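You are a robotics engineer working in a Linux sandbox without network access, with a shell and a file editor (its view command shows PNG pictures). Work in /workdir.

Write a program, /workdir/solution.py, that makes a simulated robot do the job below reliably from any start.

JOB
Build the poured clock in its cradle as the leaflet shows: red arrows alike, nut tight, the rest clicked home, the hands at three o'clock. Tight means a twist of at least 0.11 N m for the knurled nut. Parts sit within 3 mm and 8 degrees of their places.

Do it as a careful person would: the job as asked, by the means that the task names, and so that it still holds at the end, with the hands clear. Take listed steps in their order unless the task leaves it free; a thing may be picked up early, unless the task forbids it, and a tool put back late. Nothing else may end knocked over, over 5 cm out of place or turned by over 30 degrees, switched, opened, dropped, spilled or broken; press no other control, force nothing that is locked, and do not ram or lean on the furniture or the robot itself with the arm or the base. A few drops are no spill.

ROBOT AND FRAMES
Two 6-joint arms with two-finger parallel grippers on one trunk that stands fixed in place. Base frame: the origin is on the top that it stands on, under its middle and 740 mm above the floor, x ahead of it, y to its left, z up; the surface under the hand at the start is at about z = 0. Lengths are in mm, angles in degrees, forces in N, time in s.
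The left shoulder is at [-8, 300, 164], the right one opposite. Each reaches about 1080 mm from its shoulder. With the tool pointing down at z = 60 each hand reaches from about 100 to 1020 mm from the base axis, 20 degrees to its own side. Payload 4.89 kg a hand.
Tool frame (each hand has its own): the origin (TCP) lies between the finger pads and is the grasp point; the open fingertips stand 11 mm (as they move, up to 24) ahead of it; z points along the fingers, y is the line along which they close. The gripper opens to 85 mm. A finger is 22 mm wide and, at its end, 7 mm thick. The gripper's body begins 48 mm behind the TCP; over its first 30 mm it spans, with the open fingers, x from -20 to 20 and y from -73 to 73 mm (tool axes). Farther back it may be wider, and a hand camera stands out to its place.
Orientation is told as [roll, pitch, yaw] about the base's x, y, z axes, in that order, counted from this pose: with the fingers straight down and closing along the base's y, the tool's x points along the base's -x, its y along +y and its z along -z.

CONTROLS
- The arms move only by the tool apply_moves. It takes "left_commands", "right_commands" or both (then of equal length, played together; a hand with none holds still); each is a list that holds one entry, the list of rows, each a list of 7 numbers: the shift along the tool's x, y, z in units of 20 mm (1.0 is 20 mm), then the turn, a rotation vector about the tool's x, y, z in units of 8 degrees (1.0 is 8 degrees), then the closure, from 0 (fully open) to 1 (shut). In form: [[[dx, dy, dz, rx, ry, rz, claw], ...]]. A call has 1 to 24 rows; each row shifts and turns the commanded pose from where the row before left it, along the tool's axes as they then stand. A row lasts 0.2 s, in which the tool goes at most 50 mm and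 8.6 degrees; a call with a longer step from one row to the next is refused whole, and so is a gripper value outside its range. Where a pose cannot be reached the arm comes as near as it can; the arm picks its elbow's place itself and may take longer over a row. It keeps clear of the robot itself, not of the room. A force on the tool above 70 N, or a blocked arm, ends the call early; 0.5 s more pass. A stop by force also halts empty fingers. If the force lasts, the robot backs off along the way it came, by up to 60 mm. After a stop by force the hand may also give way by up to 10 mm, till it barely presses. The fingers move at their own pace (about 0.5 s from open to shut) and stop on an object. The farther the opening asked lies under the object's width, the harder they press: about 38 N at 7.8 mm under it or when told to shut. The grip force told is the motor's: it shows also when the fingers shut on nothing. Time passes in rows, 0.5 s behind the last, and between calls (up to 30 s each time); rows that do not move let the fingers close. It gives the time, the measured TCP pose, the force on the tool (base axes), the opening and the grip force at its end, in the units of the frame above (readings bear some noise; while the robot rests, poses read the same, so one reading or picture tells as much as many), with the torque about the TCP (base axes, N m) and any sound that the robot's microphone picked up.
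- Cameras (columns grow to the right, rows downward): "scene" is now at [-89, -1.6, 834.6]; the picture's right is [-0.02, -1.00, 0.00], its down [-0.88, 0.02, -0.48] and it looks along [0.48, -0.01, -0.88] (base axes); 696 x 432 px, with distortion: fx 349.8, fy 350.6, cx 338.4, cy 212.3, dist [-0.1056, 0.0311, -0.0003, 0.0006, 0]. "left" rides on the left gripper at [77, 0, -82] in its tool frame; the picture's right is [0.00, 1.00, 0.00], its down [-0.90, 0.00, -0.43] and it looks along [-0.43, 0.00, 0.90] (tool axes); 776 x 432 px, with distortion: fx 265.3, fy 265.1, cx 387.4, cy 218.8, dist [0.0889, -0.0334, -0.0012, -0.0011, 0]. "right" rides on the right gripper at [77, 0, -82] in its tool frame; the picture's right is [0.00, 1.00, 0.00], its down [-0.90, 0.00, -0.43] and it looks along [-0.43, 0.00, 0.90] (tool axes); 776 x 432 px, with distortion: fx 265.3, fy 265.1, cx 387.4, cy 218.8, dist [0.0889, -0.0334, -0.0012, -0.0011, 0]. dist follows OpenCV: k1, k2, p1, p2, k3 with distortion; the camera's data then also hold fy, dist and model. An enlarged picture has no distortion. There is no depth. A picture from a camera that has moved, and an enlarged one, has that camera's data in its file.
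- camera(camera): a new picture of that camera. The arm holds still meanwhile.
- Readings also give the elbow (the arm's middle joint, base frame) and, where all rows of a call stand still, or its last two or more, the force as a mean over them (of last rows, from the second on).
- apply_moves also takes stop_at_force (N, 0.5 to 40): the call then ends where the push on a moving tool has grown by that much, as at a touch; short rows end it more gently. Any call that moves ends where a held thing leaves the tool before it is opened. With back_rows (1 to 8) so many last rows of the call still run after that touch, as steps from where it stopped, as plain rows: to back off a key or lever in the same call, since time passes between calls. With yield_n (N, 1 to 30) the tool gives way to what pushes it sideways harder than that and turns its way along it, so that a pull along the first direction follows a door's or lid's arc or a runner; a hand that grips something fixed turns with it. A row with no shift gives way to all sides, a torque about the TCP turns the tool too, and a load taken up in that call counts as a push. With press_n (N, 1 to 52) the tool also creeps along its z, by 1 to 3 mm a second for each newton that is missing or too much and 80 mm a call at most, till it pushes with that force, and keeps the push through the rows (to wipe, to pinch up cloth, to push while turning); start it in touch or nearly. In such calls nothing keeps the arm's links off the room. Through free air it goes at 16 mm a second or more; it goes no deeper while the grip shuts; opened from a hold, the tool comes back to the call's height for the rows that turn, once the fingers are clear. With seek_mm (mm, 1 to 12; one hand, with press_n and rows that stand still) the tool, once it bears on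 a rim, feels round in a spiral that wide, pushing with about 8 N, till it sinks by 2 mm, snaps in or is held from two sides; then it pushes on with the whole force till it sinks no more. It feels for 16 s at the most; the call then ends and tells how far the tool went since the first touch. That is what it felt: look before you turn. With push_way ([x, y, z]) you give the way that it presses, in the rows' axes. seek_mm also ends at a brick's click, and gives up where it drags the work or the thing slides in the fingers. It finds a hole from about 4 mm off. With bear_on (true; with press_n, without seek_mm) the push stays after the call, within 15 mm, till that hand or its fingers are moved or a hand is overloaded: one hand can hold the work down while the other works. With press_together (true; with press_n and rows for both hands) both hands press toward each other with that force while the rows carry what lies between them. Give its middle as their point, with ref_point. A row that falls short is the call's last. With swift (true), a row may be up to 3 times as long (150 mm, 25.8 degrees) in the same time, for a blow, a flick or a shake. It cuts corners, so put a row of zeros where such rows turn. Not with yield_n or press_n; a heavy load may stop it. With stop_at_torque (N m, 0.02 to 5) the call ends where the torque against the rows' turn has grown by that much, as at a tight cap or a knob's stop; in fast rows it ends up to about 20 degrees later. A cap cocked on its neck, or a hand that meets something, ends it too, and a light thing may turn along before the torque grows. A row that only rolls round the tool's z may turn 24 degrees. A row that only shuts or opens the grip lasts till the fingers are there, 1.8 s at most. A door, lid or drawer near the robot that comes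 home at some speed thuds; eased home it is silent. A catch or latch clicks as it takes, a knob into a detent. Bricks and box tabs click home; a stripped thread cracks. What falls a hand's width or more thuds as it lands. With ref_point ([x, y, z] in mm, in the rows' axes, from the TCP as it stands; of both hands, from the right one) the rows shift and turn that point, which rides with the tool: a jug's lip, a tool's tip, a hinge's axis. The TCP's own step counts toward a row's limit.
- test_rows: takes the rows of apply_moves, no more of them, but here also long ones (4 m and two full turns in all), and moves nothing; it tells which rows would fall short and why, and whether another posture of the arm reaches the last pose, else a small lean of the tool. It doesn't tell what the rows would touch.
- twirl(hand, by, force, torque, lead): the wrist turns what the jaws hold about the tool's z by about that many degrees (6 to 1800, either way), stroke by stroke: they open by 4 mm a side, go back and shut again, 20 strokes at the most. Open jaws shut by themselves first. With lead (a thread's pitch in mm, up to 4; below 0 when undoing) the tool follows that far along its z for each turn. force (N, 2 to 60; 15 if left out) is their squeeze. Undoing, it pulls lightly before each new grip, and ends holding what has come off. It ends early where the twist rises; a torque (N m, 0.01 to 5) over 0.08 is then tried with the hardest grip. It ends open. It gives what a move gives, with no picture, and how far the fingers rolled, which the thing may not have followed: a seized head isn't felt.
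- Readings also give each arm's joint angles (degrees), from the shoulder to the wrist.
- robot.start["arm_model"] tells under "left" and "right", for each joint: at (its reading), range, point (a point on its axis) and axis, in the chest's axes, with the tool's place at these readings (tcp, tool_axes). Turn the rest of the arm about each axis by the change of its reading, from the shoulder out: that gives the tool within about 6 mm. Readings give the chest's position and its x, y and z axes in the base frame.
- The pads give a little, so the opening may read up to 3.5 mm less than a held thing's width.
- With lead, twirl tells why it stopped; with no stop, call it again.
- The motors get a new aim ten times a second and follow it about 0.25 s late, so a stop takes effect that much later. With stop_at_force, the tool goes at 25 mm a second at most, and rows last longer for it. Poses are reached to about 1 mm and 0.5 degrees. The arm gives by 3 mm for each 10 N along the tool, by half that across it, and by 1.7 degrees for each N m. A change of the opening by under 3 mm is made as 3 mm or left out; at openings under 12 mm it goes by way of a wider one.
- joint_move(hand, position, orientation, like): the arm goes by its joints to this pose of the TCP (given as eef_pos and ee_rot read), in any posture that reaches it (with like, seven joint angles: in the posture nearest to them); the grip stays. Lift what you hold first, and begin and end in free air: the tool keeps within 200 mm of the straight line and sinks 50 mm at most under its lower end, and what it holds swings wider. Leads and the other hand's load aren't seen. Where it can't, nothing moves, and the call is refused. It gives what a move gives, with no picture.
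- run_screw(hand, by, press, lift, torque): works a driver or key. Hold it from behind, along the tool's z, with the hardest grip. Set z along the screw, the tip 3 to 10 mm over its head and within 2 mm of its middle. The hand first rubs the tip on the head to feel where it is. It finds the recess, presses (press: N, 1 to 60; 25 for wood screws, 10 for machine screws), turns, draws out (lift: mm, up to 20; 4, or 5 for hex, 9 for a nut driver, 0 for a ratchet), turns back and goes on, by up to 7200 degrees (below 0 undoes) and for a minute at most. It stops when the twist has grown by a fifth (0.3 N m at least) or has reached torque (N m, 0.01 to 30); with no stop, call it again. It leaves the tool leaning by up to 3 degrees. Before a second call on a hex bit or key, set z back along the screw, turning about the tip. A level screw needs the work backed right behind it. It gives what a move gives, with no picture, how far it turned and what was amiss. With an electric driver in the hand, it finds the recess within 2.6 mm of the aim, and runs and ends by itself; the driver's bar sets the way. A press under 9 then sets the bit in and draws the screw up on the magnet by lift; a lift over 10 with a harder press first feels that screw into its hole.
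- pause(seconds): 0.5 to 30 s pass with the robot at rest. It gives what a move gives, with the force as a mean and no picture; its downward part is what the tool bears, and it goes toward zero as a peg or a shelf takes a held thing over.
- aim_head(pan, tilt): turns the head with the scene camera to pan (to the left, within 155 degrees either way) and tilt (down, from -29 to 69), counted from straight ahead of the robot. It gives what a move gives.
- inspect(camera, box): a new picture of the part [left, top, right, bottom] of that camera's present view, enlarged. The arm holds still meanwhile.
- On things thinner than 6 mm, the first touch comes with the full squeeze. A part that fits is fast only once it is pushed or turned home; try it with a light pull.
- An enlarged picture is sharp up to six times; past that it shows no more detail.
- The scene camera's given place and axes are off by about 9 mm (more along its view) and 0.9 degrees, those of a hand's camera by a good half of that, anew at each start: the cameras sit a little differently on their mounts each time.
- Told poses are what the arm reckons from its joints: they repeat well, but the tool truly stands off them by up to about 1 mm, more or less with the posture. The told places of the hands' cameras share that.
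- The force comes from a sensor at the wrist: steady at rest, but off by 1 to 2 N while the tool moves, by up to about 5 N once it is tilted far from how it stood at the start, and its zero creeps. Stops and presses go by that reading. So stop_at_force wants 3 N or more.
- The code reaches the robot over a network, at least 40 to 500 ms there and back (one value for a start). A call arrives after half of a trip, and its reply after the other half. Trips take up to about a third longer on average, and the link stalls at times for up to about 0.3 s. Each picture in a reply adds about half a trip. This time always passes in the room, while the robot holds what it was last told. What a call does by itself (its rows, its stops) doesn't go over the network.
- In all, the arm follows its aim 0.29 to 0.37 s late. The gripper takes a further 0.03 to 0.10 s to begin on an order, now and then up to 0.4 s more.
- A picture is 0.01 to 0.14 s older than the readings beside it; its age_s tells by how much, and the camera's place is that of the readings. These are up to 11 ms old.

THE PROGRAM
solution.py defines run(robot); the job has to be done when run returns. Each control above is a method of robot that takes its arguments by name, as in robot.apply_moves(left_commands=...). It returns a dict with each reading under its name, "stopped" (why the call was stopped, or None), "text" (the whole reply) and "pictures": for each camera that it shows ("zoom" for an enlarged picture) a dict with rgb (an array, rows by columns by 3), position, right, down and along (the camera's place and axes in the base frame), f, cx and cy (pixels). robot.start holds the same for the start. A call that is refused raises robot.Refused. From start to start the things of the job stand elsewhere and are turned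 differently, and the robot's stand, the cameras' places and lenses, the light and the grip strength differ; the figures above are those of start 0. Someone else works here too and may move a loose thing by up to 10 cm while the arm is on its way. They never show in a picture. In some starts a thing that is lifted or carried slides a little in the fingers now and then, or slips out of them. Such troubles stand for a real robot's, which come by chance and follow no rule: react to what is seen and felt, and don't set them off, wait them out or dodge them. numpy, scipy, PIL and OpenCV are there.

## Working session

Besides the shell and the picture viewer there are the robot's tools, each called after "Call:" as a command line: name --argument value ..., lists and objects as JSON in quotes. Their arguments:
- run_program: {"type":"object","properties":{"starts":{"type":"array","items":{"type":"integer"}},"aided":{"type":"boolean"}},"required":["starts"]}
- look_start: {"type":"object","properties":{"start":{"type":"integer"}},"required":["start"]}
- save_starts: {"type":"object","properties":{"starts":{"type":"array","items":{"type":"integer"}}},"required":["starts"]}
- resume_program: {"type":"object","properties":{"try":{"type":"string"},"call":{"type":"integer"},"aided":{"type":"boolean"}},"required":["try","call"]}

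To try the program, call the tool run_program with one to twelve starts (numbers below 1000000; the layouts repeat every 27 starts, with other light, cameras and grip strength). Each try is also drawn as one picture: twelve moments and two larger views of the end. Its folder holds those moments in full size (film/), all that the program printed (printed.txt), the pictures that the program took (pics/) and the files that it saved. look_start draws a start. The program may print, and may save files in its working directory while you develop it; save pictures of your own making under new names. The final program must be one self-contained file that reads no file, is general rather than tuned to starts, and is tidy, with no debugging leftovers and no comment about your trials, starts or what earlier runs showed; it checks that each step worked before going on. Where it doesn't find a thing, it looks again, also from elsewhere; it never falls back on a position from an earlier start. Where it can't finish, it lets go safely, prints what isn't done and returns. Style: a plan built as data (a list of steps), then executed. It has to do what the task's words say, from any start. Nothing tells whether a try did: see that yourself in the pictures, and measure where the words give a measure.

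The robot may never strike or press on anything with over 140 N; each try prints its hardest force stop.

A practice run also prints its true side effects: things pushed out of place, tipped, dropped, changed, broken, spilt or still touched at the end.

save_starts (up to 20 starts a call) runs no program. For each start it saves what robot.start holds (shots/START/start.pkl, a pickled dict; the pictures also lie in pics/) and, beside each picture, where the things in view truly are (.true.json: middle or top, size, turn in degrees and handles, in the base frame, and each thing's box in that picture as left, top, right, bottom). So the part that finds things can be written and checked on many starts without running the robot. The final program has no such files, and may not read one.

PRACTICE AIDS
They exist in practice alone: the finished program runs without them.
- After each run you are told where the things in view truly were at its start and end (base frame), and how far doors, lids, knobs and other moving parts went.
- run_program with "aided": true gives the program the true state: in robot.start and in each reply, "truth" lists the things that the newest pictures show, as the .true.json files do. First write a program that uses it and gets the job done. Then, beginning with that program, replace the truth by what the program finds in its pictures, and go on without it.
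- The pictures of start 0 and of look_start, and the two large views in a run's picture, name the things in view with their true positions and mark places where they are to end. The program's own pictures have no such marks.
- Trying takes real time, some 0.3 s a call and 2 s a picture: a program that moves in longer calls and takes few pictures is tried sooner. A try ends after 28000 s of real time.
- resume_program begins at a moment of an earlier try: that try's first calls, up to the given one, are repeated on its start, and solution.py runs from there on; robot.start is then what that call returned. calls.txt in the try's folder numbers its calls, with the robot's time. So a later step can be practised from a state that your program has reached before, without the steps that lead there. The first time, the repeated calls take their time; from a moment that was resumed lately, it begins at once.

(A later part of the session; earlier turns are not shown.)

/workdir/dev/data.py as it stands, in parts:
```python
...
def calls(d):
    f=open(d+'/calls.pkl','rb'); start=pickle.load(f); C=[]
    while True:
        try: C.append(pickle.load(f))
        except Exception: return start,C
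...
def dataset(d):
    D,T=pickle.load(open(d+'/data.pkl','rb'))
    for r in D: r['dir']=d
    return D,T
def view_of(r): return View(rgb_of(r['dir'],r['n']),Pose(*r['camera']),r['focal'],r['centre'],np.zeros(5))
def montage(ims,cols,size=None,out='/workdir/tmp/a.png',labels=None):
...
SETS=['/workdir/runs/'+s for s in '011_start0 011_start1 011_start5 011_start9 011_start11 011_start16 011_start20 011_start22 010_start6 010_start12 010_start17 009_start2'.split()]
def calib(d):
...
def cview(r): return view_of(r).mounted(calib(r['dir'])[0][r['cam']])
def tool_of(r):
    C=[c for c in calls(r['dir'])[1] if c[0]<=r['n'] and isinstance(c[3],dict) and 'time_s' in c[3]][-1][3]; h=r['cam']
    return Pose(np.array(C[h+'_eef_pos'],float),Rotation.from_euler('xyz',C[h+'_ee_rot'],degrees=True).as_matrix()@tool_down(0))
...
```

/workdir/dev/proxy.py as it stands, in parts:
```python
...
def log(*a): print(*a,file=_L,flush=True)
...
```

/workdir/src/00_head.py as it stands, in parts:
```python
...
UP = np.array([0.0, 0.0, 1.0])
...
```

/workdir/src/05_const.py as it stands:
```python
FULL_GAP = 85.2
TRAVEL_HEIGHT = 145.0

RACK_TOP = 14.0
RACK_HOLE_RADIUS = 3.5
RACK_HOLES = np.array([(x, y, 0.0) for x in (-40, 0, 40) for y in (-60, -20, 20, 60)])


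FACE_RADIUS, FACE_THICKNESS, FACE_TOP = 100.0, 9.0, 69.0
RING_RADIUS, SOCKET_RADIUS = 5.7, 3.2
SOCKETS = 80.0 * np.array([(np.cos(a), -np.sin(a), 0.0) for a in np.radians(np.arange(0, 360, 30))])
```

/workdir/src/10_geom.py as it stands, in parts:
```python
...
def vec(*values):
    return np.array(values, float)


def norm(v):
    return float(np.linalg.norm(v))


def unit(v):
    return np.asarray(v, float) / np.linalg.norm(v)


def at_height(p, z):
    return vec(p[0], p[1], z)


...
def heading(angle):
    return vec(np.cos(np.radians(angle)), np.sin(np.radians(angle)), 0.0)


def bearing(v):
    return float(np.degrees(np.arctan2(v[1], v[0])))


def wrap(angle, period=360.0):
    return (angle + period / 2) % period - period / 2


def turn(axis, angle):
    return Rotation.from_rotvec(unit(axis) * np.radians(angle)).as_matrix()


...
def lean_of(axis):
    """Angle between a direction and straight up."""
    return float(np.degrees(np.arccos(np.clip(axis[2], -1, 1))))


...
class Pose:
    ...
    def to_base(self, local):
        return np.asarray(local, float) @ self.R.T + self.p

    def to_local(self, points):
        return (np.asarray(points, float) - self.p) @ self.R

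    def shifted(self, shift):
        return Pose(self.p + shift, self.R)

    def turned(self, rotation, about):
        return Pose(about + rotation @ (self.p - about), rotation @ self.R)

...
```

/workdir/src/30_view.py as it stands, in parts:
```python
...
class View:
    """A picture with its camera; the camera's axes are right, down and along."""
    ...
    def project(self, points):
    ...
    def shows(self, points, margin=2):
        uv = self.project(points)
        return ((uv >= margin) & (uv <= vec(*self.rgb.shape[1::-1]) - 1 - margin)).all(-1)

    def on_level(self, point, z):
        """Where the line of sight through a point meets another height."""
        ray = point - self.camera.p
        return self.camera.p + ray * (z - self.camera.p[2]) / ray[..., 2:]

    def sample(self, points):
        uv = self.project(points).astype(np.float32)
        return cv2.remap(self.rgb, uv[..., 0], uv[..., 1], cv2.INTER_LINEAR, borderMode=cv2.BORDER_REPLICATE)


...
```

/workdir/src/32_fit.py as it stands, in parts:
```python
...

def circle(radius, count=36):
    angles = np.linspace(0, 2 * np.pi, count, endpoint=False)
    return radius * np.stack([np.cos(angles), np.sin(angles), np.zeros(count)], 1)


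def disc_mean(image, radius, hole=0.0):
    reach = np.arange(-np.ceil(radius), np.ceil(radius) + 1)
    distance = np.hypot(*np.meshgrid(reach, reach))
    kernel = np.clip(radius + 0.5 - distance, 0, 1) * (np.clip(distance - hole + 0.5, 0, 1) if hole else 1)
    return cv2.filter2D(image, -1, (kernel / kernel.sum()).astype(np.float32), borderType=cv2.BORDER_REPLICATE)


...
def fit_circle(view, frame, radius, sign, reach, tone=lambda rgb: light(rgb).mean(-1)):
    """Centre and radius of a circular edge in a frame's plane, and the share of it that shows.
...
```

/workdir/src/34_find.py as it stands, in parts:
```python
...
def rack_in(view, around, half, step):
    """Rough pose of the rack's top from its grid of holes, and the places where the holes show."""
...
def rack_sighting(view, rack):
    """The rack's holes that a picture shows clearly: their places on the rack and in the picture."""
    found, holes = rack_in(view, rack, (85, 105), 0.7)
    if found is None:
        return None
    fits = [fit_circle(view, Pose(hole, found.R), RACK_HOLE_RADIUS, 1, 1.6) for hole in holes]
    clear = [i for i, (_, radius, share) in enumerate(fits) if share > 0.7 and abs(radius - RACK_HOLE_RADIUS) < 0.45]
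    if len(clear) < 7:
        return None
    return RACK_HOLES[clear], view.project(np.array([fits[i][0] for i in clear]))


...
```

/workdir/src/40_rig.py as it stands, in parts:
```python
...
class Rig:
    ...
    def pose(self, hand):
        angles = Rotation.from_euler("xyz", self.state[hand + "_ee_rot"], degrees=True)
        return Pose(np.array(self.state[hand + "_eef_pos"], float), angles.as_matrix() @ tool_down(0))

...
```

View /workdir/tmp/a.png

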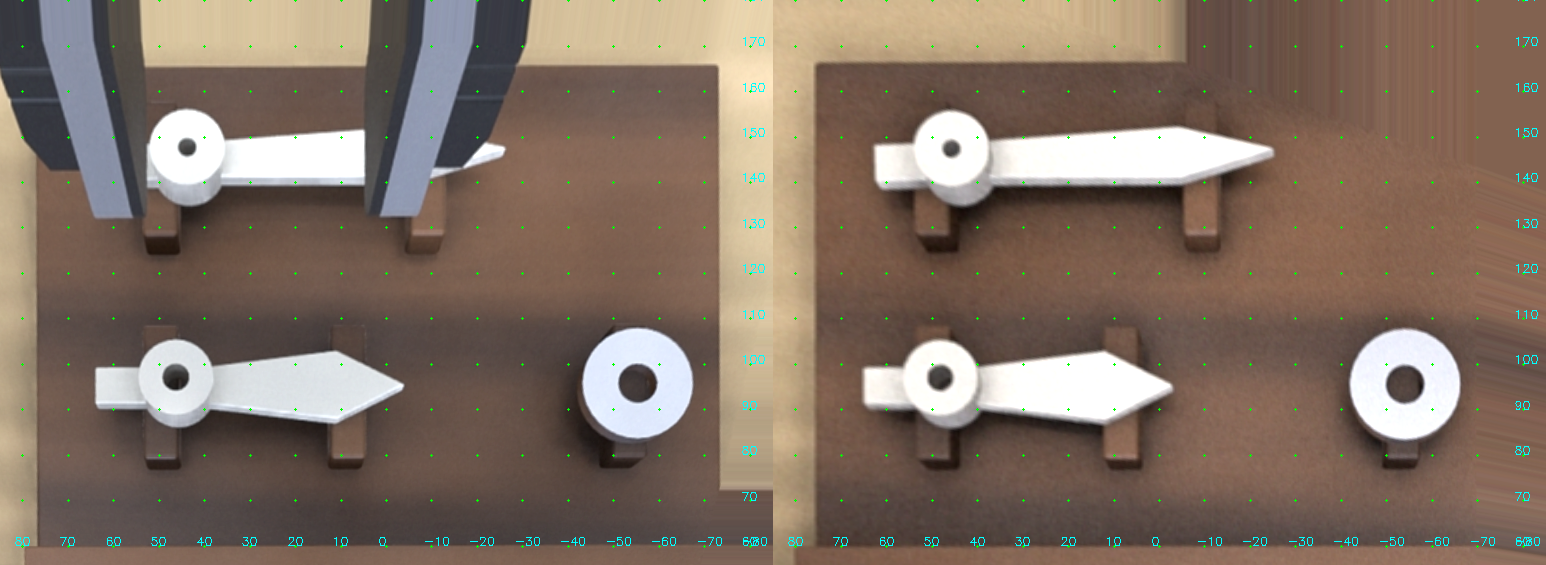

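```bash
cd /workdir
cat > src/20_parts.py <<'E'
# ---------------------------------------------------------------- the parts

def circle(radius, count=36):
    angles = np.linspace(0, 2 * np.pi, count, endpoint=False)
    return radius * np.stack([np.cos(angles), np.sin(angles), np.zeros(count)], 1)


def lathe(*profile):
    return np.concatenate([circle(radius) + z * UP for radius, z in profile])


def slab(top, *edge):
    return np.array([(x, side * y, z) for x, y in edge for side in (-1, 1) for z in (0, top)], float)


@dataclass(eq=False)
class Kind:
    """A kind of part, upright as in the clock: convex pieces, and round edges as (radius, height, side they face)."""

    name: str
    colour: str
    pieces: list
    rims: list
    width: float
    height: float
    tilts: tuple
    symmetry: int = 0
    count: int = 1

    @property
    def points(self):
        return np.concatenate(self.pieces)

    @property
    def middle(self):
        return (self.points.min(0) + self.points.max(0)) / 2

    @property
    def reach(self):
        return float(np.linalg.norm(self.points - self.middle, axis=1).max())


def marker(name, colour, radius, tilts, count):
    pieces = [lathe((radius, 0), (radius, 8.1), (radius - 1.4, 9.5)), lathe((3, 0), (3, -6), (2, -PEG))]
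    rims = [(radius - 1.4, 9.5, 1), (radius, 0, -1), (2.5, 0.5 - PEG, -1)]
    return Kind(name, colour, pieces, rims, 2 * radius, 9.5, tilts, count=count)


def pointer(name, hole, tail, *blade):
    pieces = [lathe((8, 0), (8, 6.5)), slab(2, *blade), slab(2, (-18, tail), (0, tail))]
    return Kind(name, "white", pieces, [(8, 6.5, 1), (hole, 6.5, 1)], 16, 6.5, (0,), symmetry=1)


SMALL = marker("small marker", "silver", 6.5, (90, 0, 180, 60), 8)
LARGE = marker("large marker", "gold", 9.0, (0, 90, 180, 45), 4)
NUT = Kind("nut", "gold", [lathe((9.8, 0), (9.8, 8))], [(4.2, 8, 1), (4.2, 0, -1)], 20, 8, (0, 90))
WASHER = Kind("washer", "silver", [lathe((12, 0), (12, 3))], [(4.2, 3, 1), (12, 3, 1)], 24, 3, (0, 22, 38))
CAP = Kind("cap", "gold", [lathe((6, 0), (6, 6), (5.5, 7.6), (4.2, 8.9), (2.2, 9.7), (0.1, 10))], [(1.8, 0, -1)], 12, 10, (0, 90))
HOUR_HAND = pointer("hour hand", 2.8, 4.0, (0, 3.3), (35, 7.5), (50, 0.6))
MINUTE_HAND = pointer("minute hand", 1.8, 3.6, (0, 3.2), (50, 5.5), (70, 0.8))
MOVEMENT = Kind("movement", "black", [slab(16, (-28, 27), (-27, 28), (27, 28), (28, 27)), lathe((3.9, 16), (3.9, 38)),
                                      lathe((2.6, 38), (2.6, 45)), lathe((1.7, 45), (1.7, 56.5))], [], 56, 16, (0,), symmetry=4)
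STRANGER = Kind("other kit's cap", "gold", [lathe((8, 0), (8, 7), (7.3, 9), (5.6, 10.6), (3, 11.6), (0.1, 12))], [], 16, 12, (0,))


E
git -C /workdir status >/dev/null 2>&1 || true
mv src/20_arm.py src/15_arm.py
python3 - <<'E'
s=open('/workdir/src/32_fit.py').read()
a=s.index('def circle('); b=s.index('def disc_mean')
s=s[:a]+s[b:]
open('/workdir/src/32_fit.py','w').write(s)
s=open('/workdir/src/05_const.py').read()
s=s.replace("FACE_RADIUS,","PEG = 7.0\nFACE_RADIUS,",1)
open('/workdir/src/05_const.py','w').write(s)
E
cat > src/33_outline.py <<'E'
class Patch:
    """The part of a picture round a point, redrawn at a set scale (mm a pixel), with the edges in it."""

    def __init__(self, view, point, reach, scale):
        along = unit(point - view.camera.p)
        right = unit(np.cross(view.camera.R[:, 1], along))
        axes = np.stack([right, np.cross(along, right), along], 1)
        half = int(reach / scale)
        x, y = np.meshgrid(*[np.arange(-half, half + 1) * scale] * 2)
        points = Pose(point, axes).to_base(np.stack([x, y, 0 * x], -1))
        focal = norm(point - view.camera.p) / scale
        self.view = View(view.sample(points), Pose(view.camera.p, axes), vec(focal, focal), vec(half, half), np.zeros(5))
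        self.scale, self.seen = scale, view.shows(points)
        red, green, blue = np.moveaxis(np.log(cv2.GaussianBlur(self.view.rgb.astype(np.float32), (0, 0), 0.9) + 25), -1, 0)
        self.tones = np.stack([0.6 * green, 1.8 * (red - blue), 1.5 * (red - green)], -1)
        dy, dx = np.gradient(self.tones, axis=(0, 1))
        self.tensor = np.stack([dx * dx, dx * dy, dy * dy], -1).sum(2) * self.seen[..., None]
        self.floor = 0.012 + 2.5 * np.sqrt(np.median(self.tensor[..., 0] + self.tensor[..., 2]))

    def edge(self, pixels, normals):
        """How strong an edge runs across the normals at these pixels, and how strong one runs along them."""
        pixels = pixels.astype(np.float32)
        xx, xy, yy = np.moveaxis(cv2.remap(self.tensor, pixels[..., 0], pixels[..., 1], cv2.INTER_LINEAR), -1, 0)
        x, y = normals[:, 0, None], normals[:, 1, None]
        across = np.maximum(xx * x * x + 2 * xy * x * y + yy * y * y, 0)
        return np.sqrt(across), np.sqrt(np.maximum(xx + yy - across, 0))

    def support(self, pixels, normals):
        """From 0 to 1: how well the picture bears out an outline at these pixels."""
        across, along = self.edge(pixels, normals)
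        return np.maximum(across - 1.3 * along, 0) / (across + self.floor)


def outline(kind, pose, view, spacing):
    """Points (in the part's frame) of the edges that a camera sees of a part, with their normals in the picture."""
    hulls, points, normals = [], [], []
    for piece in kind.pieces:
        pixels = view.project(pose.to_base(piece)).astype(np.float32)
        order = cv2.convexHull(pixels, returnPoints=False)[:, 0]
        corners, sides = pixels[order], np.roll(pixels[order], -1, 0) - pixels[order]
        lengths = np.linalg.norm(sides, axis=1) + 1e-6
        outward = sides[:, ::-1] * [1, -1] / lengths[:, None]
        ends = np.cumsum(lengths)
        at = np.arange(spacing / 2, ends[-1], spacing)
        side = np.searchsorted(ends, at)
        share = ((ends[side] - at) / lengths[side])[:, None]
        hulls.append((outward, (outward * corners).sum(1)))
        points.append(piece[order][side] * share + piece[np.roll(order, -1)][side] * (1 - share))
        normals.append(outward[side])
    for i in range(len(points)):
        pixels = view.project(pose.to_base(points[i]))
        bare = np.ones(len(pixels), bool)
        for outward, limit in hulls[:i] + hulls[i + 1:]:
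            bare &= (pixels @ outward.T - limit).max(1) > 0.8
        points[i], normals[i] = points[i][bare], normals[i][bare]
    for radius, z, facing in kind.rims:
        if facing * unit(pose.to_local(view.camera.p))[2] > 0.35:
            size = radius * view.focal[0] / norm(pose.p - view.camera.p)
            ring = circle(radius, max(8, int(4 * size / spacing))) + z * UP
            pixels = view.project(pose.to_base(ring))
            sides = np.roll(pixels, -1, 0) - np.roll(pixels, 1, 0)
            points.append(ring)
            normals.append(sides[:, ::-1] * [1, -1] / np.linalg.norm(sides, axis=1, keepdims=True))
    return np.concatenate(points), np.concatenate(normals)


def resting(kind, tilt, yaw, spot):
    """The pose of a part that is tilted towards yaw and has its middle over a spot of a surface."""
    axes = turn(UP, yaw) @ turn(heading(90), tilt)
    middle = axes @ kind.middle
    return Pose(spot - at_height(middle, (kind.points @ axes.T)[:, 2].min()), axes)


def attitudes(kind, tilts=None):
    for tilt in tilts or kind.tilts:
        if tilt % 180:
            yield from ((tilt, yaw) for yaw in range(0, 360, 15))
        else:
            yield from ((tilt, yaw) for yaw in (range(0, 360 // kind.symmetry, 4) if kind.symmetry else [0]))


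def slide_to_fit(kind, pose, patch, reach):
    """Slides a part over its surface to where its outline fits a patch best; gives the fit and the pose."""
    points, normals = outline(kind, pose, patch.view, 4.0)
    steps = np.arange(-int(reach / patch.scale), int(reach / patch.scale) + 1, 1.5)
    shifts = np.stack(np.meshgrid(steps, steps), -1).reshape(-1, 2)
    scores = patch.support(patch.view.project(pose.to_base(points))[:, None] + shifts, normals).mean(0)
    middle, camera = pose.to_base(kind.middle), patch.view.camera
    aside = camera.R[:, :2] @ shifts[scores.argmax()] * camera.to_local(middle)[2] / patch.view.focal[0]
    return scores.max(), pose.shifted(patch.view.on_level(middle + aside, middle[2]) - middle)


def refine(kind, pose, patches, slack):
    """Draws a part's outline onto the edges of the patches; slack tells how far (mm, degrees) the pose may be off."""
    middle = pose.to_base(kind.middle)

    def moved(x):
        return pose.turned(Rotation.from_rotvec(x[3:], degrees=True).as_matrix(), middle).shifted(x[:3])

    x = np.zeros(6)
    for reach in (5.0, 3.5, 2.5):
        terms, steps = [], np.arange(-reach, reach + 0.1, 0.5)
        for patch in patches:
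            points, normals = outline(kind, moved(x), patch.view, 3.0)
            pixels = patch.view.project(moved(x).to_base(points))
            across, along = patch.edge(pixels[:, None] + normals[:, None] * steps[:, None], normals)
            strength = np.maximum(across - along, 0)
            weight = (strength * np.exp(-0.5 * (steps / reach) ** 2)) ** 6 + 1e-30
            best = strength.max(1)
            terms.append((patch.view, points, normals, pixels + normals * (weight @ steps / weight.sum(1))[:, None],
                          best / (best + patch.floor)))

        def misfit(x):
            now = moved(x)
            edges = np.concatenate([((view.project(now.to_base(points)) - goals) * normals).sum(1) * trust
                                    for view, points, normals, goals, trust in terms])
            return np.concatenate([np.sign(edges) * np.sqrt(0.3 * np.log1p((edges / 0.7) ** 2)), x / slack])

        x = least_squares(misfit, x, max_nfev=6, x_scale=[1, 1, 1, 5, 5, 5]).x
    return fit_of(kind, moved(x), patches), moved(x)


def fit_of(kind, pose, patches):
    scores = []
    for patch in patches:
        points, normals = outline(kind, pose, patch.view, 3.0)
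        pixels = patch.view.project(pose.to_base(points))[:, None] + normals[:, None] * vec(-0.7, 0, 0.7)[:, None]
        scores.append(patch.support(pixels, normals).max(1).mean())
    return float(np.mean(scores))


E
cat > tmp/t.py <<'E'
exec(open('/workdir/dev/data.py').read())
import time
rng=np.random.default_rng(0)
K={'small hour marker':SMALL,'large hour marker':LARGE,'knurled nut':NUT,'dial washer':WASHER,'centre cap':CAP,'corner cap':STRANGER,'short hour hand':HOUR_HAND,'long minute hand':MINUTE_HAND,'clock movement':MOVEMENT}
res=[];ims=[];L=[]
for d in SETS:
    D,T=dataset(d)
    for r in D:
        if r['tag']!='part': continue
        t=r['thing']; v=cview(r); k0=K[t['name']]; t0=time.time()
        spot=vec(*t['centre'][:2],t['foot_top_z'][0])+np.r_[rng.uniform(-3,3,2),0]
        kinds=[k for k in K.values() if k.colour==k0.colour and (k is k0 or k0.colour=='gold')]
        reach=max(k.reach for k in kinds)+9
        rough=Patch(v,spot+UP*7,reach,0.5); fine=Patch(v,spot+UP*7,reach,0.28)
        out=[]
        for k in kinds:
            for tilt in k.tilts:
                s,p=max((slide_to_fit(k,resting(k,tl,yaw,spot),rough,6) for tl,yaw in attitudes(k,[tilt])),key=lambda a:a[0])
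                out.append((s,k,tilt,p))
        out.sort(key=lambda a:-a[0])
        fin=[]
        for s,k,tilt,p in out[:3]:
            s2,p2=refine(k,p,[fine],vec(5,5,0.3,*( (2,2) if tilt%180==0 else (10,10)),30)); fin.append((s2,s,k,tilt,p2))
        fin.sort(key=lambda a:-a[0]); s2,s,k,tilt,p=fin[0]
        err=p.to_base(k.middle)-vec(*t['centre']); lean=lean_of(p.R[:,2])
        bad=k is not k0 or abs(lean-t['tilt'])>12 or norm(err)>2
        res.append((t['name'],s2,fin[1][0] if len(fin)>1 else 0,*err,lean-t['tilt'],wrap(bearing(p.R[:,2])-t['yaw'],180) if t['tilt']==90 else 0,time.time()-t0))
        if bad or s2<0.45 or (k0 in (MOVEMENT,HOUR_HAND,MINUTE_HAND,CAP) and sum(l.startswith(k0.name[:4]) for l in L)<1):
            im=fine.view.rgb.copy(); pts,n=outline(k,p,fine.view,3)
            im=cv2.resize(im,None,fx=2,fy=2)
            for u in fine.view.project(p.to_base(pts)): cv2.circle(im,(int(u[0]*2+1),int(u[1]*2+1)),1,(255,0,255),-1)
            ims.append(im); L.append(f"{k.name[:4]} {d[-2:]} {lean:.0f}/{t['tilt']} {s2:.2f}{' BAD' if bad else ''}")
for n in K:
    A=np.array([r[1:] for r in res if r[0]==n])
    print(n[:12],len(A),'score',A[:,0].min().round(2),A[:,0].mean().round(2),'2nd',A[:,1].mean().round(2),'mean',A[:,2:].mean(0),'sd',A[:,2:7].std(0))
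montage(ims[:24],8,(195,195),labels=L); print(len(ims))
E
python3 tmp/t.py
```

```text
small hour m 96 score 0.34 0.54 2nd 0.4 mean [ 0.11  0.31 -0.59 -1.71 -0.44  0.07] sd [ 1.14  1.07  0.62  5.17 20.2 ]
large hour m 48 score 0.65 0.77 2nd 0.73 mean [-0.1  -0.12 -0.05 12.95 -1.87  0.1 ] sd [ 0.88  0.89  0.99 43.26 12.8 ]
knurled nut 12 score 0.58 0.65 2nd 0.53 mean [ 0.01  0.61 -0.01  0.62  0.    0.1 ] sd [0.44 1.4  0.06 0.4  0.  ]
dial washer 12 score 0.62 0.73 2nd 0.68 mean [ 0.53  0.48 -0.34  0.13  0.    0.08] sd [0.82 0.58 1.42 3.44 0.  ]
centre cap 3 score 0.8 0.83 2nd 0.78 mean [0.32 0.09 0.05 1.17 0.   0.1 ] sd [0.43 0.11 0.01 0.05 0.  ]
corner cap 2 score 0.72 0.8 2nd 0.57 mean [0.65 0.03 0.04 1.42 0.   0.1 ] sd [0.87 0.16 0.06 0.1  0.  ]
short hour h 7 score 0.61 0.71 2nd 0.0 mean [0.73 0.34 0.6  2.61 0.   0.16] sd [1.84 0.93 0.05 0.18 0.  ]
long minute  3 score 0.74 0.76 2nd 0.0 mean [ 0.14 -0.09  0.38  3.12  0.    0.18] sd [0.29 0.16 0.09 0.15 0.  ]
clock moveme 12 score 0.44 0.58 2nd 0.0 mean [ 0.47 -0.63 -0.46  4.21  0.    0.1 ] sd [2.05 1.12 0.15 2.88 0.  ]
44
```

View /workdir/tmp/a.png

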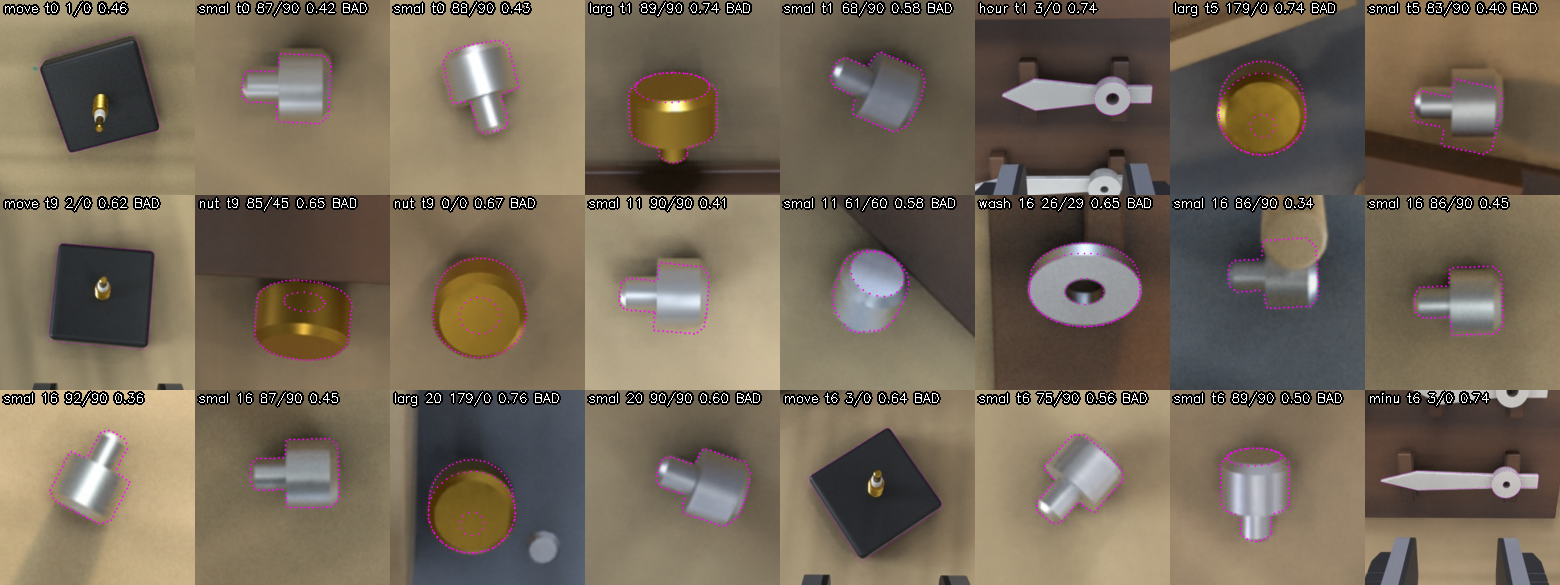

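```bash
cd /workdir; cat >> tmp/t.py <<'E'
E
sed -i 's/^        res.append((t/        if norm(err[:2])>1.7 and k is k0 and abs(lean-t["tilt"])<25: P=tool_of(r); print(d[-3:],r["n"],r["cam"][0],k.name[:5],t["centre"],"err",err,"tool lean %.0f yaw %.0f"%(lean_of(-P.R[:,2]),lean_and_yaw(P.R)[1]),"toolerr",err@P.R,[c[3]["pictures"]["zoom"].get("age_s") for c in calls(d)[1] if c[0]==r["n"]])\n        res.append((t/' tmp/t.py; python3 tmp/t.py | head -32
```

```text
rt0 52 l movem [157.0, 144.0, 28.0] err [-1.78  0.67 -0.41] tool lean 0 yaw 0 toolerr [1.77 0.68 0.41] [0.028]
rt0 123 r small [191.0, -95.0, 7.0] err [-2.14 -0.26 -0.51] tool lean 0 yaw -144 toolerr [-1.88 -1.06  0.52] [0.018]
rt1 114 r large [241.0, -161.0, 9.0] err [ 2.44  0.   -3.92] tool lean 0 yaw 0 toolerr [-2.43 -0.01  3.93] [0.097]
rt5 120 r small [360.0, -169.0, 7.0] err [-0.37 -2.02 -0.51] tool lean 0 yaw -78 toolerr [-1.9  -0.78  0.51] [0.033]
rt9 50 l movem [136.0, 210.0, 28.0] err [-1.34 -1.82 -0.6 ] tool lean 30 yaw -100 toolerr [-2.05 -1.   -0.49] [0.026]
rt9 130 r small [200.0, -90.0, 7.0] err [ 1.47  0.89 -0.51] tool lean 0 yaw -172 toolerr [ 1.58 -0.68  0.51] [0.028]
t11 123 r small [498.0, -85.0, 6.0] err [ 2.14  2.21 -5.71] tool lean 0 yaw 46 toolerr [-3.1  -0.03  5.7 ] [0.075]
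t20 140 r small [371.0, -81.0, 7.0] err [-0.25  1.98 -0.53] tool lean 0 yaw -52 toolerr [1.71 1.02 0.54] [0.097]
rt6 50 l movem [150.0, 291.0, 28.0] err [-0.01 -2.92 -0.4 ] tool lean 30 yaw -85 toolerr [-2.72 -0.27 -1.11] [0.118]
rt6 135 r small [275.0, -329.0, 6.0] err [-1.   -1.56 -0.5 ] tool lean 30 yaw -7 toolerr [ 0.44 -1.67  0.84] [0.125]
t12 50 l movem [166.0, 155.0, 28.0] err [ 3.82  0.89 -0.81] tool lean 0 yaw 0 toolerr [-3.82  0.89  0.82] [0.03]
t12 109 r washe [354.0, -213.0, 14.0] err [2.99 1.73 4.07] tool lean 0 yaw 0 toolerr [-2.99  1.74 -4.07] [0.053]
t12 112 r nut [48.0, -185.0, 4.0] err [0.34 4.99 0.13] tool lean 30 yaw 63 toolerr [-3.92  1.96 -2.42] [0.049]
t12 116 r large [378.0, 7.0, 17.0] err [ 3.72 -3.31  0.44] tool lean 0 yaw -68 toolerr [-4.46  2.21 -0.44] [0.041]
t12 119 r small [413.0, -227.0, 11.0] err [ 5.53  2.02 -0.46] tool lean 0 yaw 3 toolerr [-5.63  1.73  0.45] [0.049]
t12 122 r small [85.0, -69.0, 7.0] err [-1.34  4.48 -0.5 ] tool lean 0 yaw 90 toolerr [-4.48  1.33  0.49] [0.025]
t12 125 r small [116.0, -244.0, 7.0] err [ 1.68  4.73 -0.54] tool lean 30 yaw 42 toolerr [-4.11  2.36 -1.74] [0.033]
t12 128 r small [475.0, -260.0, 7.0] err [ 6.14  2.16 -0.54] tool lean 0 yaw 4 toolerr [-6.29  1.69  0.53] [0.032]
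t12 131 r hour  [360.0, -131.0, 15.0] err [5.18 2.5  0.66] tool lean 0 yaw 0 toolerr [-5.19  2.47 -0.66] [0.049]
t12 134 r small [328.0, -373.0, 7.0] err [ 3.49 -2.73 -0.48] tool lean 0 yaw -62 toolerr [-4.06  1.77  0.5 ] [0.034]
t17 52 l movem [152.0, -57.0, 28.0] err [-1.66  0.85 -0.36] tool lean 0 yaw -0 toolerr [1.66 0.85 0.37] [0.046]
rt2 53 l movem [249.0, 197.0, 28.0] err [ 5.16 -1.43 -0.6 ] tool lean 0 yaw -0 toolerr [-5.17 -1.43  0.58] [0.038]
rt2 63 l small [302.0, 44.0, 16.0] err [ 1.76  3.88 -0.5 ] tool lean 0 yaw -106 toolerr [4.21 0.63 0.51] [0.037]
small hour m 96 score 0.34 0.54 2nd 0.4 mean [ 0.11  0.31 -0.59 -1.71 -0.44  0.07] sd [ 1.14  1.07  0.62  5.17 20.2 ]
large hour m 48 score 0.65 0.77 2nd 0.73 mean [-0.1  -0.12 -0.05 12.95 -1.87  0.09] sd [ 0.88  0.89  0.99 43.26 12.8 ]
knurled nut 12 score 0.58 0.65 2nd 0.53 mean [ 0.01  0.61 -0.01  0.62  0.    0.1 ] sd [0.44 1.4  0.06 0.4  0.  ]
dial washer 12 score 0.62 0.73 2nd 0.68 mean [ 0.53  0.48 -0.34  0.13  0.    0.08] sd [0.82 0.58 1.42 3.44 0.  ]
centre cap 3 score 0.8 0.83 2nd 0.78 mean [0.32 0.09 0.05 1.17 0.   0.09] sd [0.43 0.11 0.01 0.05 0.  ]
corner cap 2 score 0.72 0.8 2nd 0.57 mean [0.65 0.03 0.04 1.42 0.   0.1 ] sd [0.87 0.16 0.06 0.1  0.  ]
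short hour h 7 score 0.61 0.71 2nd 0.0 mean [0.73 0.34 0.6  2.61 0.   0.15] sd [1.84 0.93 0.05 0.18 0.  ]
long minute  3 score 0.74 0.76 2nd 0.0 mean [ 0.14 -0.09  0.38  3.12  0.    0.18] sd [0.29 0.16 0.09 0.15 0.  ]
clock moveme 12 score 0.44 0.58 2nd 0.0 mean [ 0.47 -0.63 -0.46  4.21  0.    0.09] sd [2.05 1.12 0.15 2.88 0.  ]
```

```bash
cd /workdir; cat > tmp/t2.py <<'E'
exec(open('/workdir/dev/data.py').read())
d=SETS[9]; D,T=dataset(d); m,rack=calib(d)
print({h:(m[h].p,Rotation.from_matrix(m[h].R).as_rotvec(degrees=True)) for h in m})
s,C=calls(d); print({k:(p['f'],p['cx'],p['cy'],p.get('fy')) for k,p in s['pictures'].items()})
for r in D:
    if r['cam']=='right' and r['tag'] in('rack','part','fingers'):
        v=view_of(r); P=tool_of(r)
        print(r['tag'],r['n'],P.to_local(v.camera.p),P.R.T@v.camera.R[:,2],v.focal,v.centre,v.rgb.shape)
E
python3 tmp/t2.py
```

```text
{'left': (array([ 5.69, -1.85, -1.27]), array([-0.25, -0.01,  0.04])), 'right': (array([ 0., -0., -0.]), array([-0.,  0., -0.]))}
{'scene': (385.1, 338.4, 212.3, 386.0), 'right': (265.3, 387.4, 218.8, 265.1), 'left': (265.3, 387.4, 218.8, 265.1)}
rack 74 [ 77.06  -0.06 -82.43] [-0.43 -0.    0.9 ] [471.1 471.1] [385.6 357.5] (436, 776, 3)
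rack 77 [ 77.1   -0.21 -82.5 ] [-0.43  0.    0.9 ] [470.2 470.2] [385.7 347.2] (436, 776, 3)
rack 80 [ 77.04  -0.12 -82.42] [-0.43  0.    0.9 ] [471.1 471.1] [386.2 358.4] (436, 776, 3)
rack 83 [ 76.94  -0.52 -82.57] [-0.43 -0.    0.9 ] [471.4 471.4] [388.3 357.3] (436, 776, 3)
rack 86 [ 77.06  -0.12 -82.33] [-0.43 -0.    0.9 ] [470.4 470.4] [386.6 349.5] (436, 776, 3)
fingers 88 [ 77.06  -0.12 -82.33] [-0.43 -0.    0.9 ] [1073.1 1073.1] [383.7 -24.1] (436, 776, 3)
part 109 [ 76.85  -0.28 -82.47] [-0.43  0.    0.9 ] [1073.1 1073.1] [386.2 243.1] (436, 776, 3)
part 112 [ 77.1   -0.26 -82.73] [-0.43  0.    0.9 ] [1073.1 1073.1] [387.2 242.2] (436, 776, 3)
part 116 [ 77.05  -0.36 -82.3 ] [-0.43  0.    0.9 ] [1073.8 1073.8] [384.5 321.8] (436, 776, 3)
part 119 [ 76.86  -0.14 -82.47] [-0.43 -0.    0.9 ] [1073.1 1073.1] [387.7 247. ] (436, 776, 3)
part 122 [ 77.    -0.42 -82.4 ] [-0.43 -0.    0.9 ] [1073.1 1073.1] [387.2 243.8] (436, 776, 3)
part 125 [ 77.1   -0.39 -82.56] [-0.43  0.    0.9 ] [1073.8 1073.8] [379.6 240.9] (436, 776, 3)
part 128 [ 76.84  -0.17 -82.43] [-0.43 -0.    0.9 ] [1073.1 1073.1] [387.7 247.5] (436, 776, 3)
part 131 [ 77.1  -0.4 -82.2] [-0.43  0.    0.9 ] [675.3 675.3] [387.9 236.9] (436, 776, 3)
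part 134 [ 77.     0.02 -82.33] [-0.43  0.    0.9 ] [1073.1 1073.1] [388.1 248.3] (436, 776, 3)
```

```bash
cd /workdir; cat > tmp/t2.py <<'E'
exec(open('/workdir/dev/data.py').read())
for d in SETS:
    D,T=dataset(d); m,rack=calib(d); line=d[-3:]
    for r in D:
        if r['tag']=='rack':
            v=view_of(r); found,holes=rack_in(v,rack,(85,105),0.7)
            if found is None: line+=' none'; continue
            F=np.array([fit_circle(v,Pose(h,found.R),3.5,1,1.6)[1:] for h in holes])
            line+=' %s%.2f/%.2f'%(r['cam'][0],*np.median(F,0))
    print(line)
E
python3 tmp/t2.py
```

```text
rt0 l3.89/1.00 l3.89/1.00 l3.91/1.00 r3.85/1.00 r3.83/1.00 r3.85/1.00 r3.82/1.00 r3.85/1.00
rt1 l3.76/1.00 l3.73/1.00 l3.75/1.00 l3.73/1.00 l3.74/1.00 r3.80/1.00 r3.77/1.00 r3.77/1.00 r3.77/1.00 r3.77/1.00
rt5 l3.70/1.00 l3.66/1.00 l3.72/1.00 r3.86/1.00 r3.85/1.00 r3.88/1.00 r3.85/1.00 r3.87/1.00
rt9 l3.67/1.00 l3.63/1.00 l3.68/1.00 l3.66/1.00 l3.65/1.00 r4.05/1.00 r4.06/1.00 r4.09/1.00 r4.04/1.00 r4.07/1.00
t11 l3.90/1.00 l3.87/1.00 l3.91/1.00 l3.87/1.00 l3.87/1.00 r3.94/1.00 r3.91/1.00 r3.93/1.00 r3.90/1.00 r3.95/1.00
t16 l3.74/1.00 l3.70/1.00 l3.72/1.00 l3.70/1.00 l3.73/1.00 r3.72/1.00 r3.70/1.00 r3.73/0.99 r3.69/1.00 r3.68/1.00
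t20 l3.81/1.00 l3.79/1.00 l3.82/1.00 r3.97/1.00 r3.98/1.00 r3.96/1.00 r3.95/1.00 r3.99/1.00
t22 l3.78/1.00 l3.78/1.00 l3.81/1.00 l3.76/1.00 l3.77/1.00 r3.92/1.00 r3.90/1.00 r3.95/1.00 r3.87/0.99 r3.94/1.00
rt6 l3.86/1.00 l3.87/1.00 l3.93/1.00 l3.85/1.00 l3.86/1.00 r3.88/1.00 r3.85/1.00 r3.86/1.00 r3.83/1.00 r3.87/1.00
t12 l3.81/1.00 l3.79/1.00 l3.79/1.00 l3.77/0.99 l3.80/1.00 r3.98/1.00 r3.97/1.00 r3.95/1.00 r3.96/1.00 r3.98/1.00
t17 l3.69/1.00 l3.66/1.00 l3.73/1.00 r3.79/1.00 r3.75/1.00 r3.77/1.00 r3.77/1.00 r3.76/1.00
rt2 l3.82/1.00 l3.77/1.00 l3.81/1.00 l3.81/1.00 l3.85/0.98 l3.78/1.00 r3.70/1.00 r3.61/1.00 r3.68/1.00 r3.65/1.00 r3.77/0.98 r3.66/1.00 r3.64/1.00
```

```bash
cd /workdir; sed -i 's/RACK_HOLE_RADIUS = 3.5/RACK_HOLE_RADIUS = 3.8/' src/05_const.py; sed -i 's/abs(radius - RACK_HOLE_RADIUS) < 0.45/abs(radius - RACK_HOLE_RADIUS) < 0.6/' src/34_find.py; rm runs/*/calib.pkl
cat > dev/fit_test.py <<'E'
exec(open('/workdir/dev/data.py').read())
import time
rng=np.random.default_rng(0)
K={'small hour marker':SMALL,'large hour marker':LARGE,'knurled nut':NUT,'dial washer':WASHER,'centre cap':CAP,'corner cap':STRANGER,'short hour hand':HOUR_HAND,'long minute hand':MINUTE_HAND,'clock movement':MOVEMENT}
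only=sys.argv[1] if len(sys.argv)>1 else ''
res=[];ims=[];L=[]
for d in SETS:
    D,T=dataset(d)
    for r in D:
        if r['tag']!='part' or not re.search(only,r['thing']['name']): continue
        t=r['thing']; v=cview(r); k0=K[t['name']]; t0=time.time()
        spot=vec(*t['centre'][:2],t['foot_top_z'][0])+np.r_[rng.uniform(-3,3,2),0]
        kinds=[k for k in K.values() if k.colour==k0.colour and (k is k0 or k0.colour=='gold')]
        reach=max(k.reach for k in kinds)+9
        rough=Patch(v,spot+UP*7,reach,0.5); fine=Patch(v,spot+UP*7,reach,0.28)
        out=[]
        for k in kinds:
            for tilt in k.tilts:
                s,p=max((slide_to_fit(k,resting(k,tl,yaw,spot),rough,6) for tl,yaw in attitudes(k,[tilt])),key=lambda a:a[0])
                out.append((s,k,tilt,p))
        out.sort(key=lambda a:-a[0])
        fin=[]
        for s,k,tilt,p in out[:3]:
            s2,p2=refine(k,p,[fine],vec(5,5,0.3,*( (1,1) if tilt%90==0 else (10,10)),30)); fin.append((s2,s,k,tilt,p2))
        fin.sort(key=lambda a:-a[0]); s2,s,k,tilt,p=fin[0]
        err=p.to_base(k.middle)-vec(*t['centre']); lean=lean_of(p.R[:,2])
        bad=k is not k0 or abs(lean-t['tilt'])>12 or norm(err[:2])>1.6
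        dy=wrap(bearing(p.R[:,2])-t['yaw'],180) if t['tilt']==90 else wrap(p.yaw-t['yaw'],90) if k0.symmetry else 0
        if t['tilt']==90: err=err@turn(UP,bearing(p.R[:,2]))
        if not(k is not k0 or abs(lean-t['tilt'])>12): res.append((t['name'],s2,fin[1][0] if len(fin)>1 else 0,*err,lean-t['tilt'],dy,time.time()-t0))
        if bad or abs(dy)>5:
            im=fine.view.rgb.copy(); pts,n=outline(k,p,fine.view,3)
            im=cv2.resize(im,None,fx=2,fy=2)
            for u in fine.view.project(p.to_base(pts)): cv2.circle(im,(int(u[0]*2+1),int(u[1]*2+1)),1,(255,0,255),-1)
            ims.append(im); L.append(f"{k.name[:4]} {d[-2:]} {lean:.0f}/{t['tilt']} {s2:.2f} e{norm(err[:2]):.1f} y{dy:.0f}")
for n in K:
    A=np.array([r[1:] for r in res if r[0]==n])
    if len(A): print(n[:12],len(A),'score',A[:,0].min().round(2),A[:,0].mean().round(2),'2nd',A[:,1].mean().round(2),'mean',A[:,2:].mean(0),'sd',A[:,2:7].std(0))
print(len(ims))
if ims: montage(ims[:24],8,(195,195),labels=L)
E
python3 dev/fit_test.py
```

```text
small hour m 88 score 0.34 0.54 2nd 0.39 mean [ 0.01  0.07 -0.6   0.03 -1.26  0.08] sd [ 0.63  0.78  0.65  0.3  18.75]
large hour m 43 score 0.64 0.77 2nd 0.73 mean [-0.12 -0.02 -0.01  0.43 -2.09  0.11] sd [ 0.58  0.6   1.07  0.43 13.52]
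knurled nut 12 score 0.6 0.65 2nd 0.54 mean [ 0.11  0.21 -0.04  0.23  0.    0.11] sd [0.39 0.43 0.03 0.16 0.  ]
dial washer 12 score 0.65 0.74 2nd 0.67 mean [ 0.46  0.33 -0.7  -0.36  0.    0.09] sd [0.36 0.4  0.53 1.65 0.  ]
centre cap 3 score 0.81 0.83 2nd 0.69 mean [0.3  0.1  0.06 0.32 0.   0.1 ] sd [0.43 0.1  0.01 0.01 0.  ]
corner cap 2 score 0.71 0.79 2nd 0.55 mean [0.63 0.04 0.03 0.44 0.   0.09] sd [0.88 0.17 0.06 0.11 0.  ]
short hour h 7 score 0.65 0.73 2nd 0.0 mean [ 0.07 -0.01  0.6   1.27  0.21  0.17] sd [0.32 0.29 0.05 0.14 0.34]
long minute  3 score 0.73 0.75 2nd 0.0 mean [ 0.13 -0.02  0.4   1.6   0.79  0.19] sd [0.28 0.17 0.08 0.08 0.07]
clock moveme 12 score 0.45 0.6 2nd 0.0 mean [ 0.3  -0.39 -0.72  2.3   0.21  0.11] sd [0.96 1.02 0.16 0.89 0.36]
29
```

View /workdir/tmp/a.png

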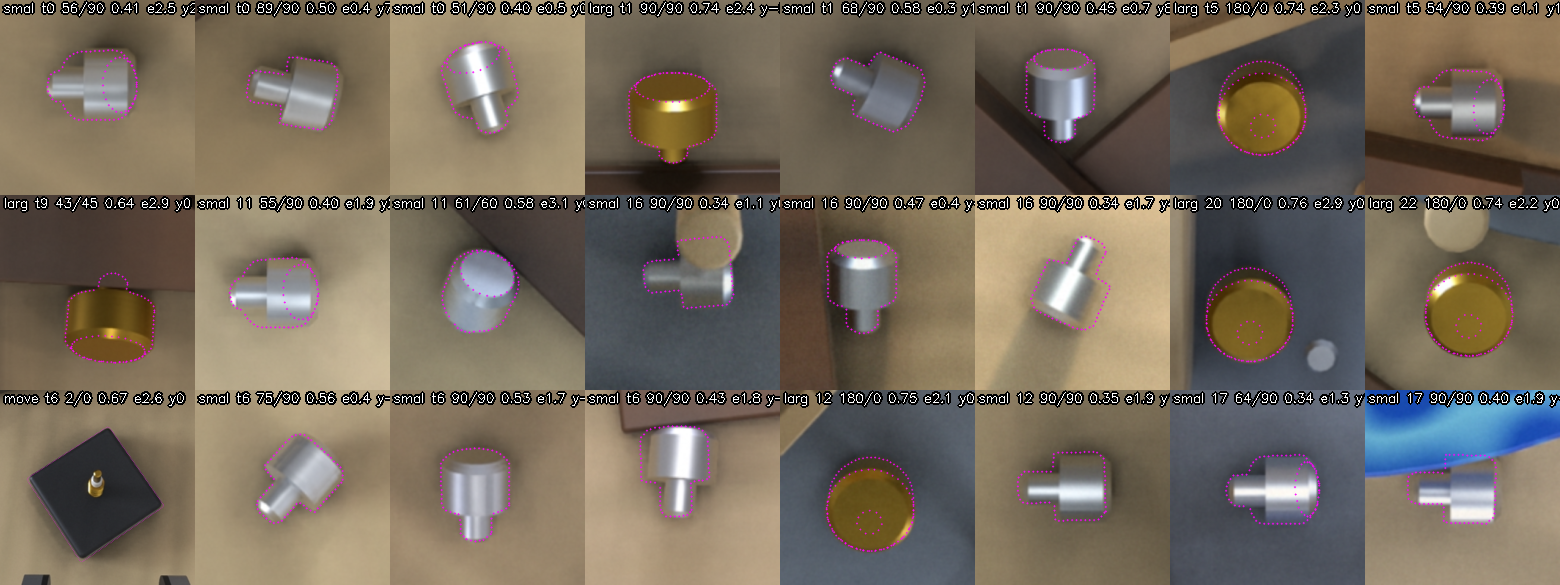

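```bash
cd /workdir; cat > tmp/t.py <<'E'
exec(open('/workdir/dev/data.py').read())
rows=[[],[],[]]
n=0
for d in SETS:
    D,T=dataset(d)
    R=[r for r in D if r['tag']=='part' and r['thing']['name']=='small hour marker']
    for r in R[:1] if d[-2:] in ('t1','17','16') else R[2:3]:
        t=r['thing']; v=cview(r); p=Patch(v,vec(*t['centre']),16,0.2)
        rgb=cv2.GaussianBlur(p.view.rgb.astype(np.float32),(0,0),1.5); L=np.log(rgb+10)
        rows[0].append(p.view.rgb)
        c=L[...,2]-L[...,0]; rows[1].append(np.dstack([128+(c-np.median(c))*300]*3))
        c=L[...,2]; rows[2].append(np.dstack([128+(c-np.median(c))*200]*3))
montage(rows[0]+rows[1]+rows[2],12,(130,130))
E
python3 tmp/t.py
```

```text
(no output)
```

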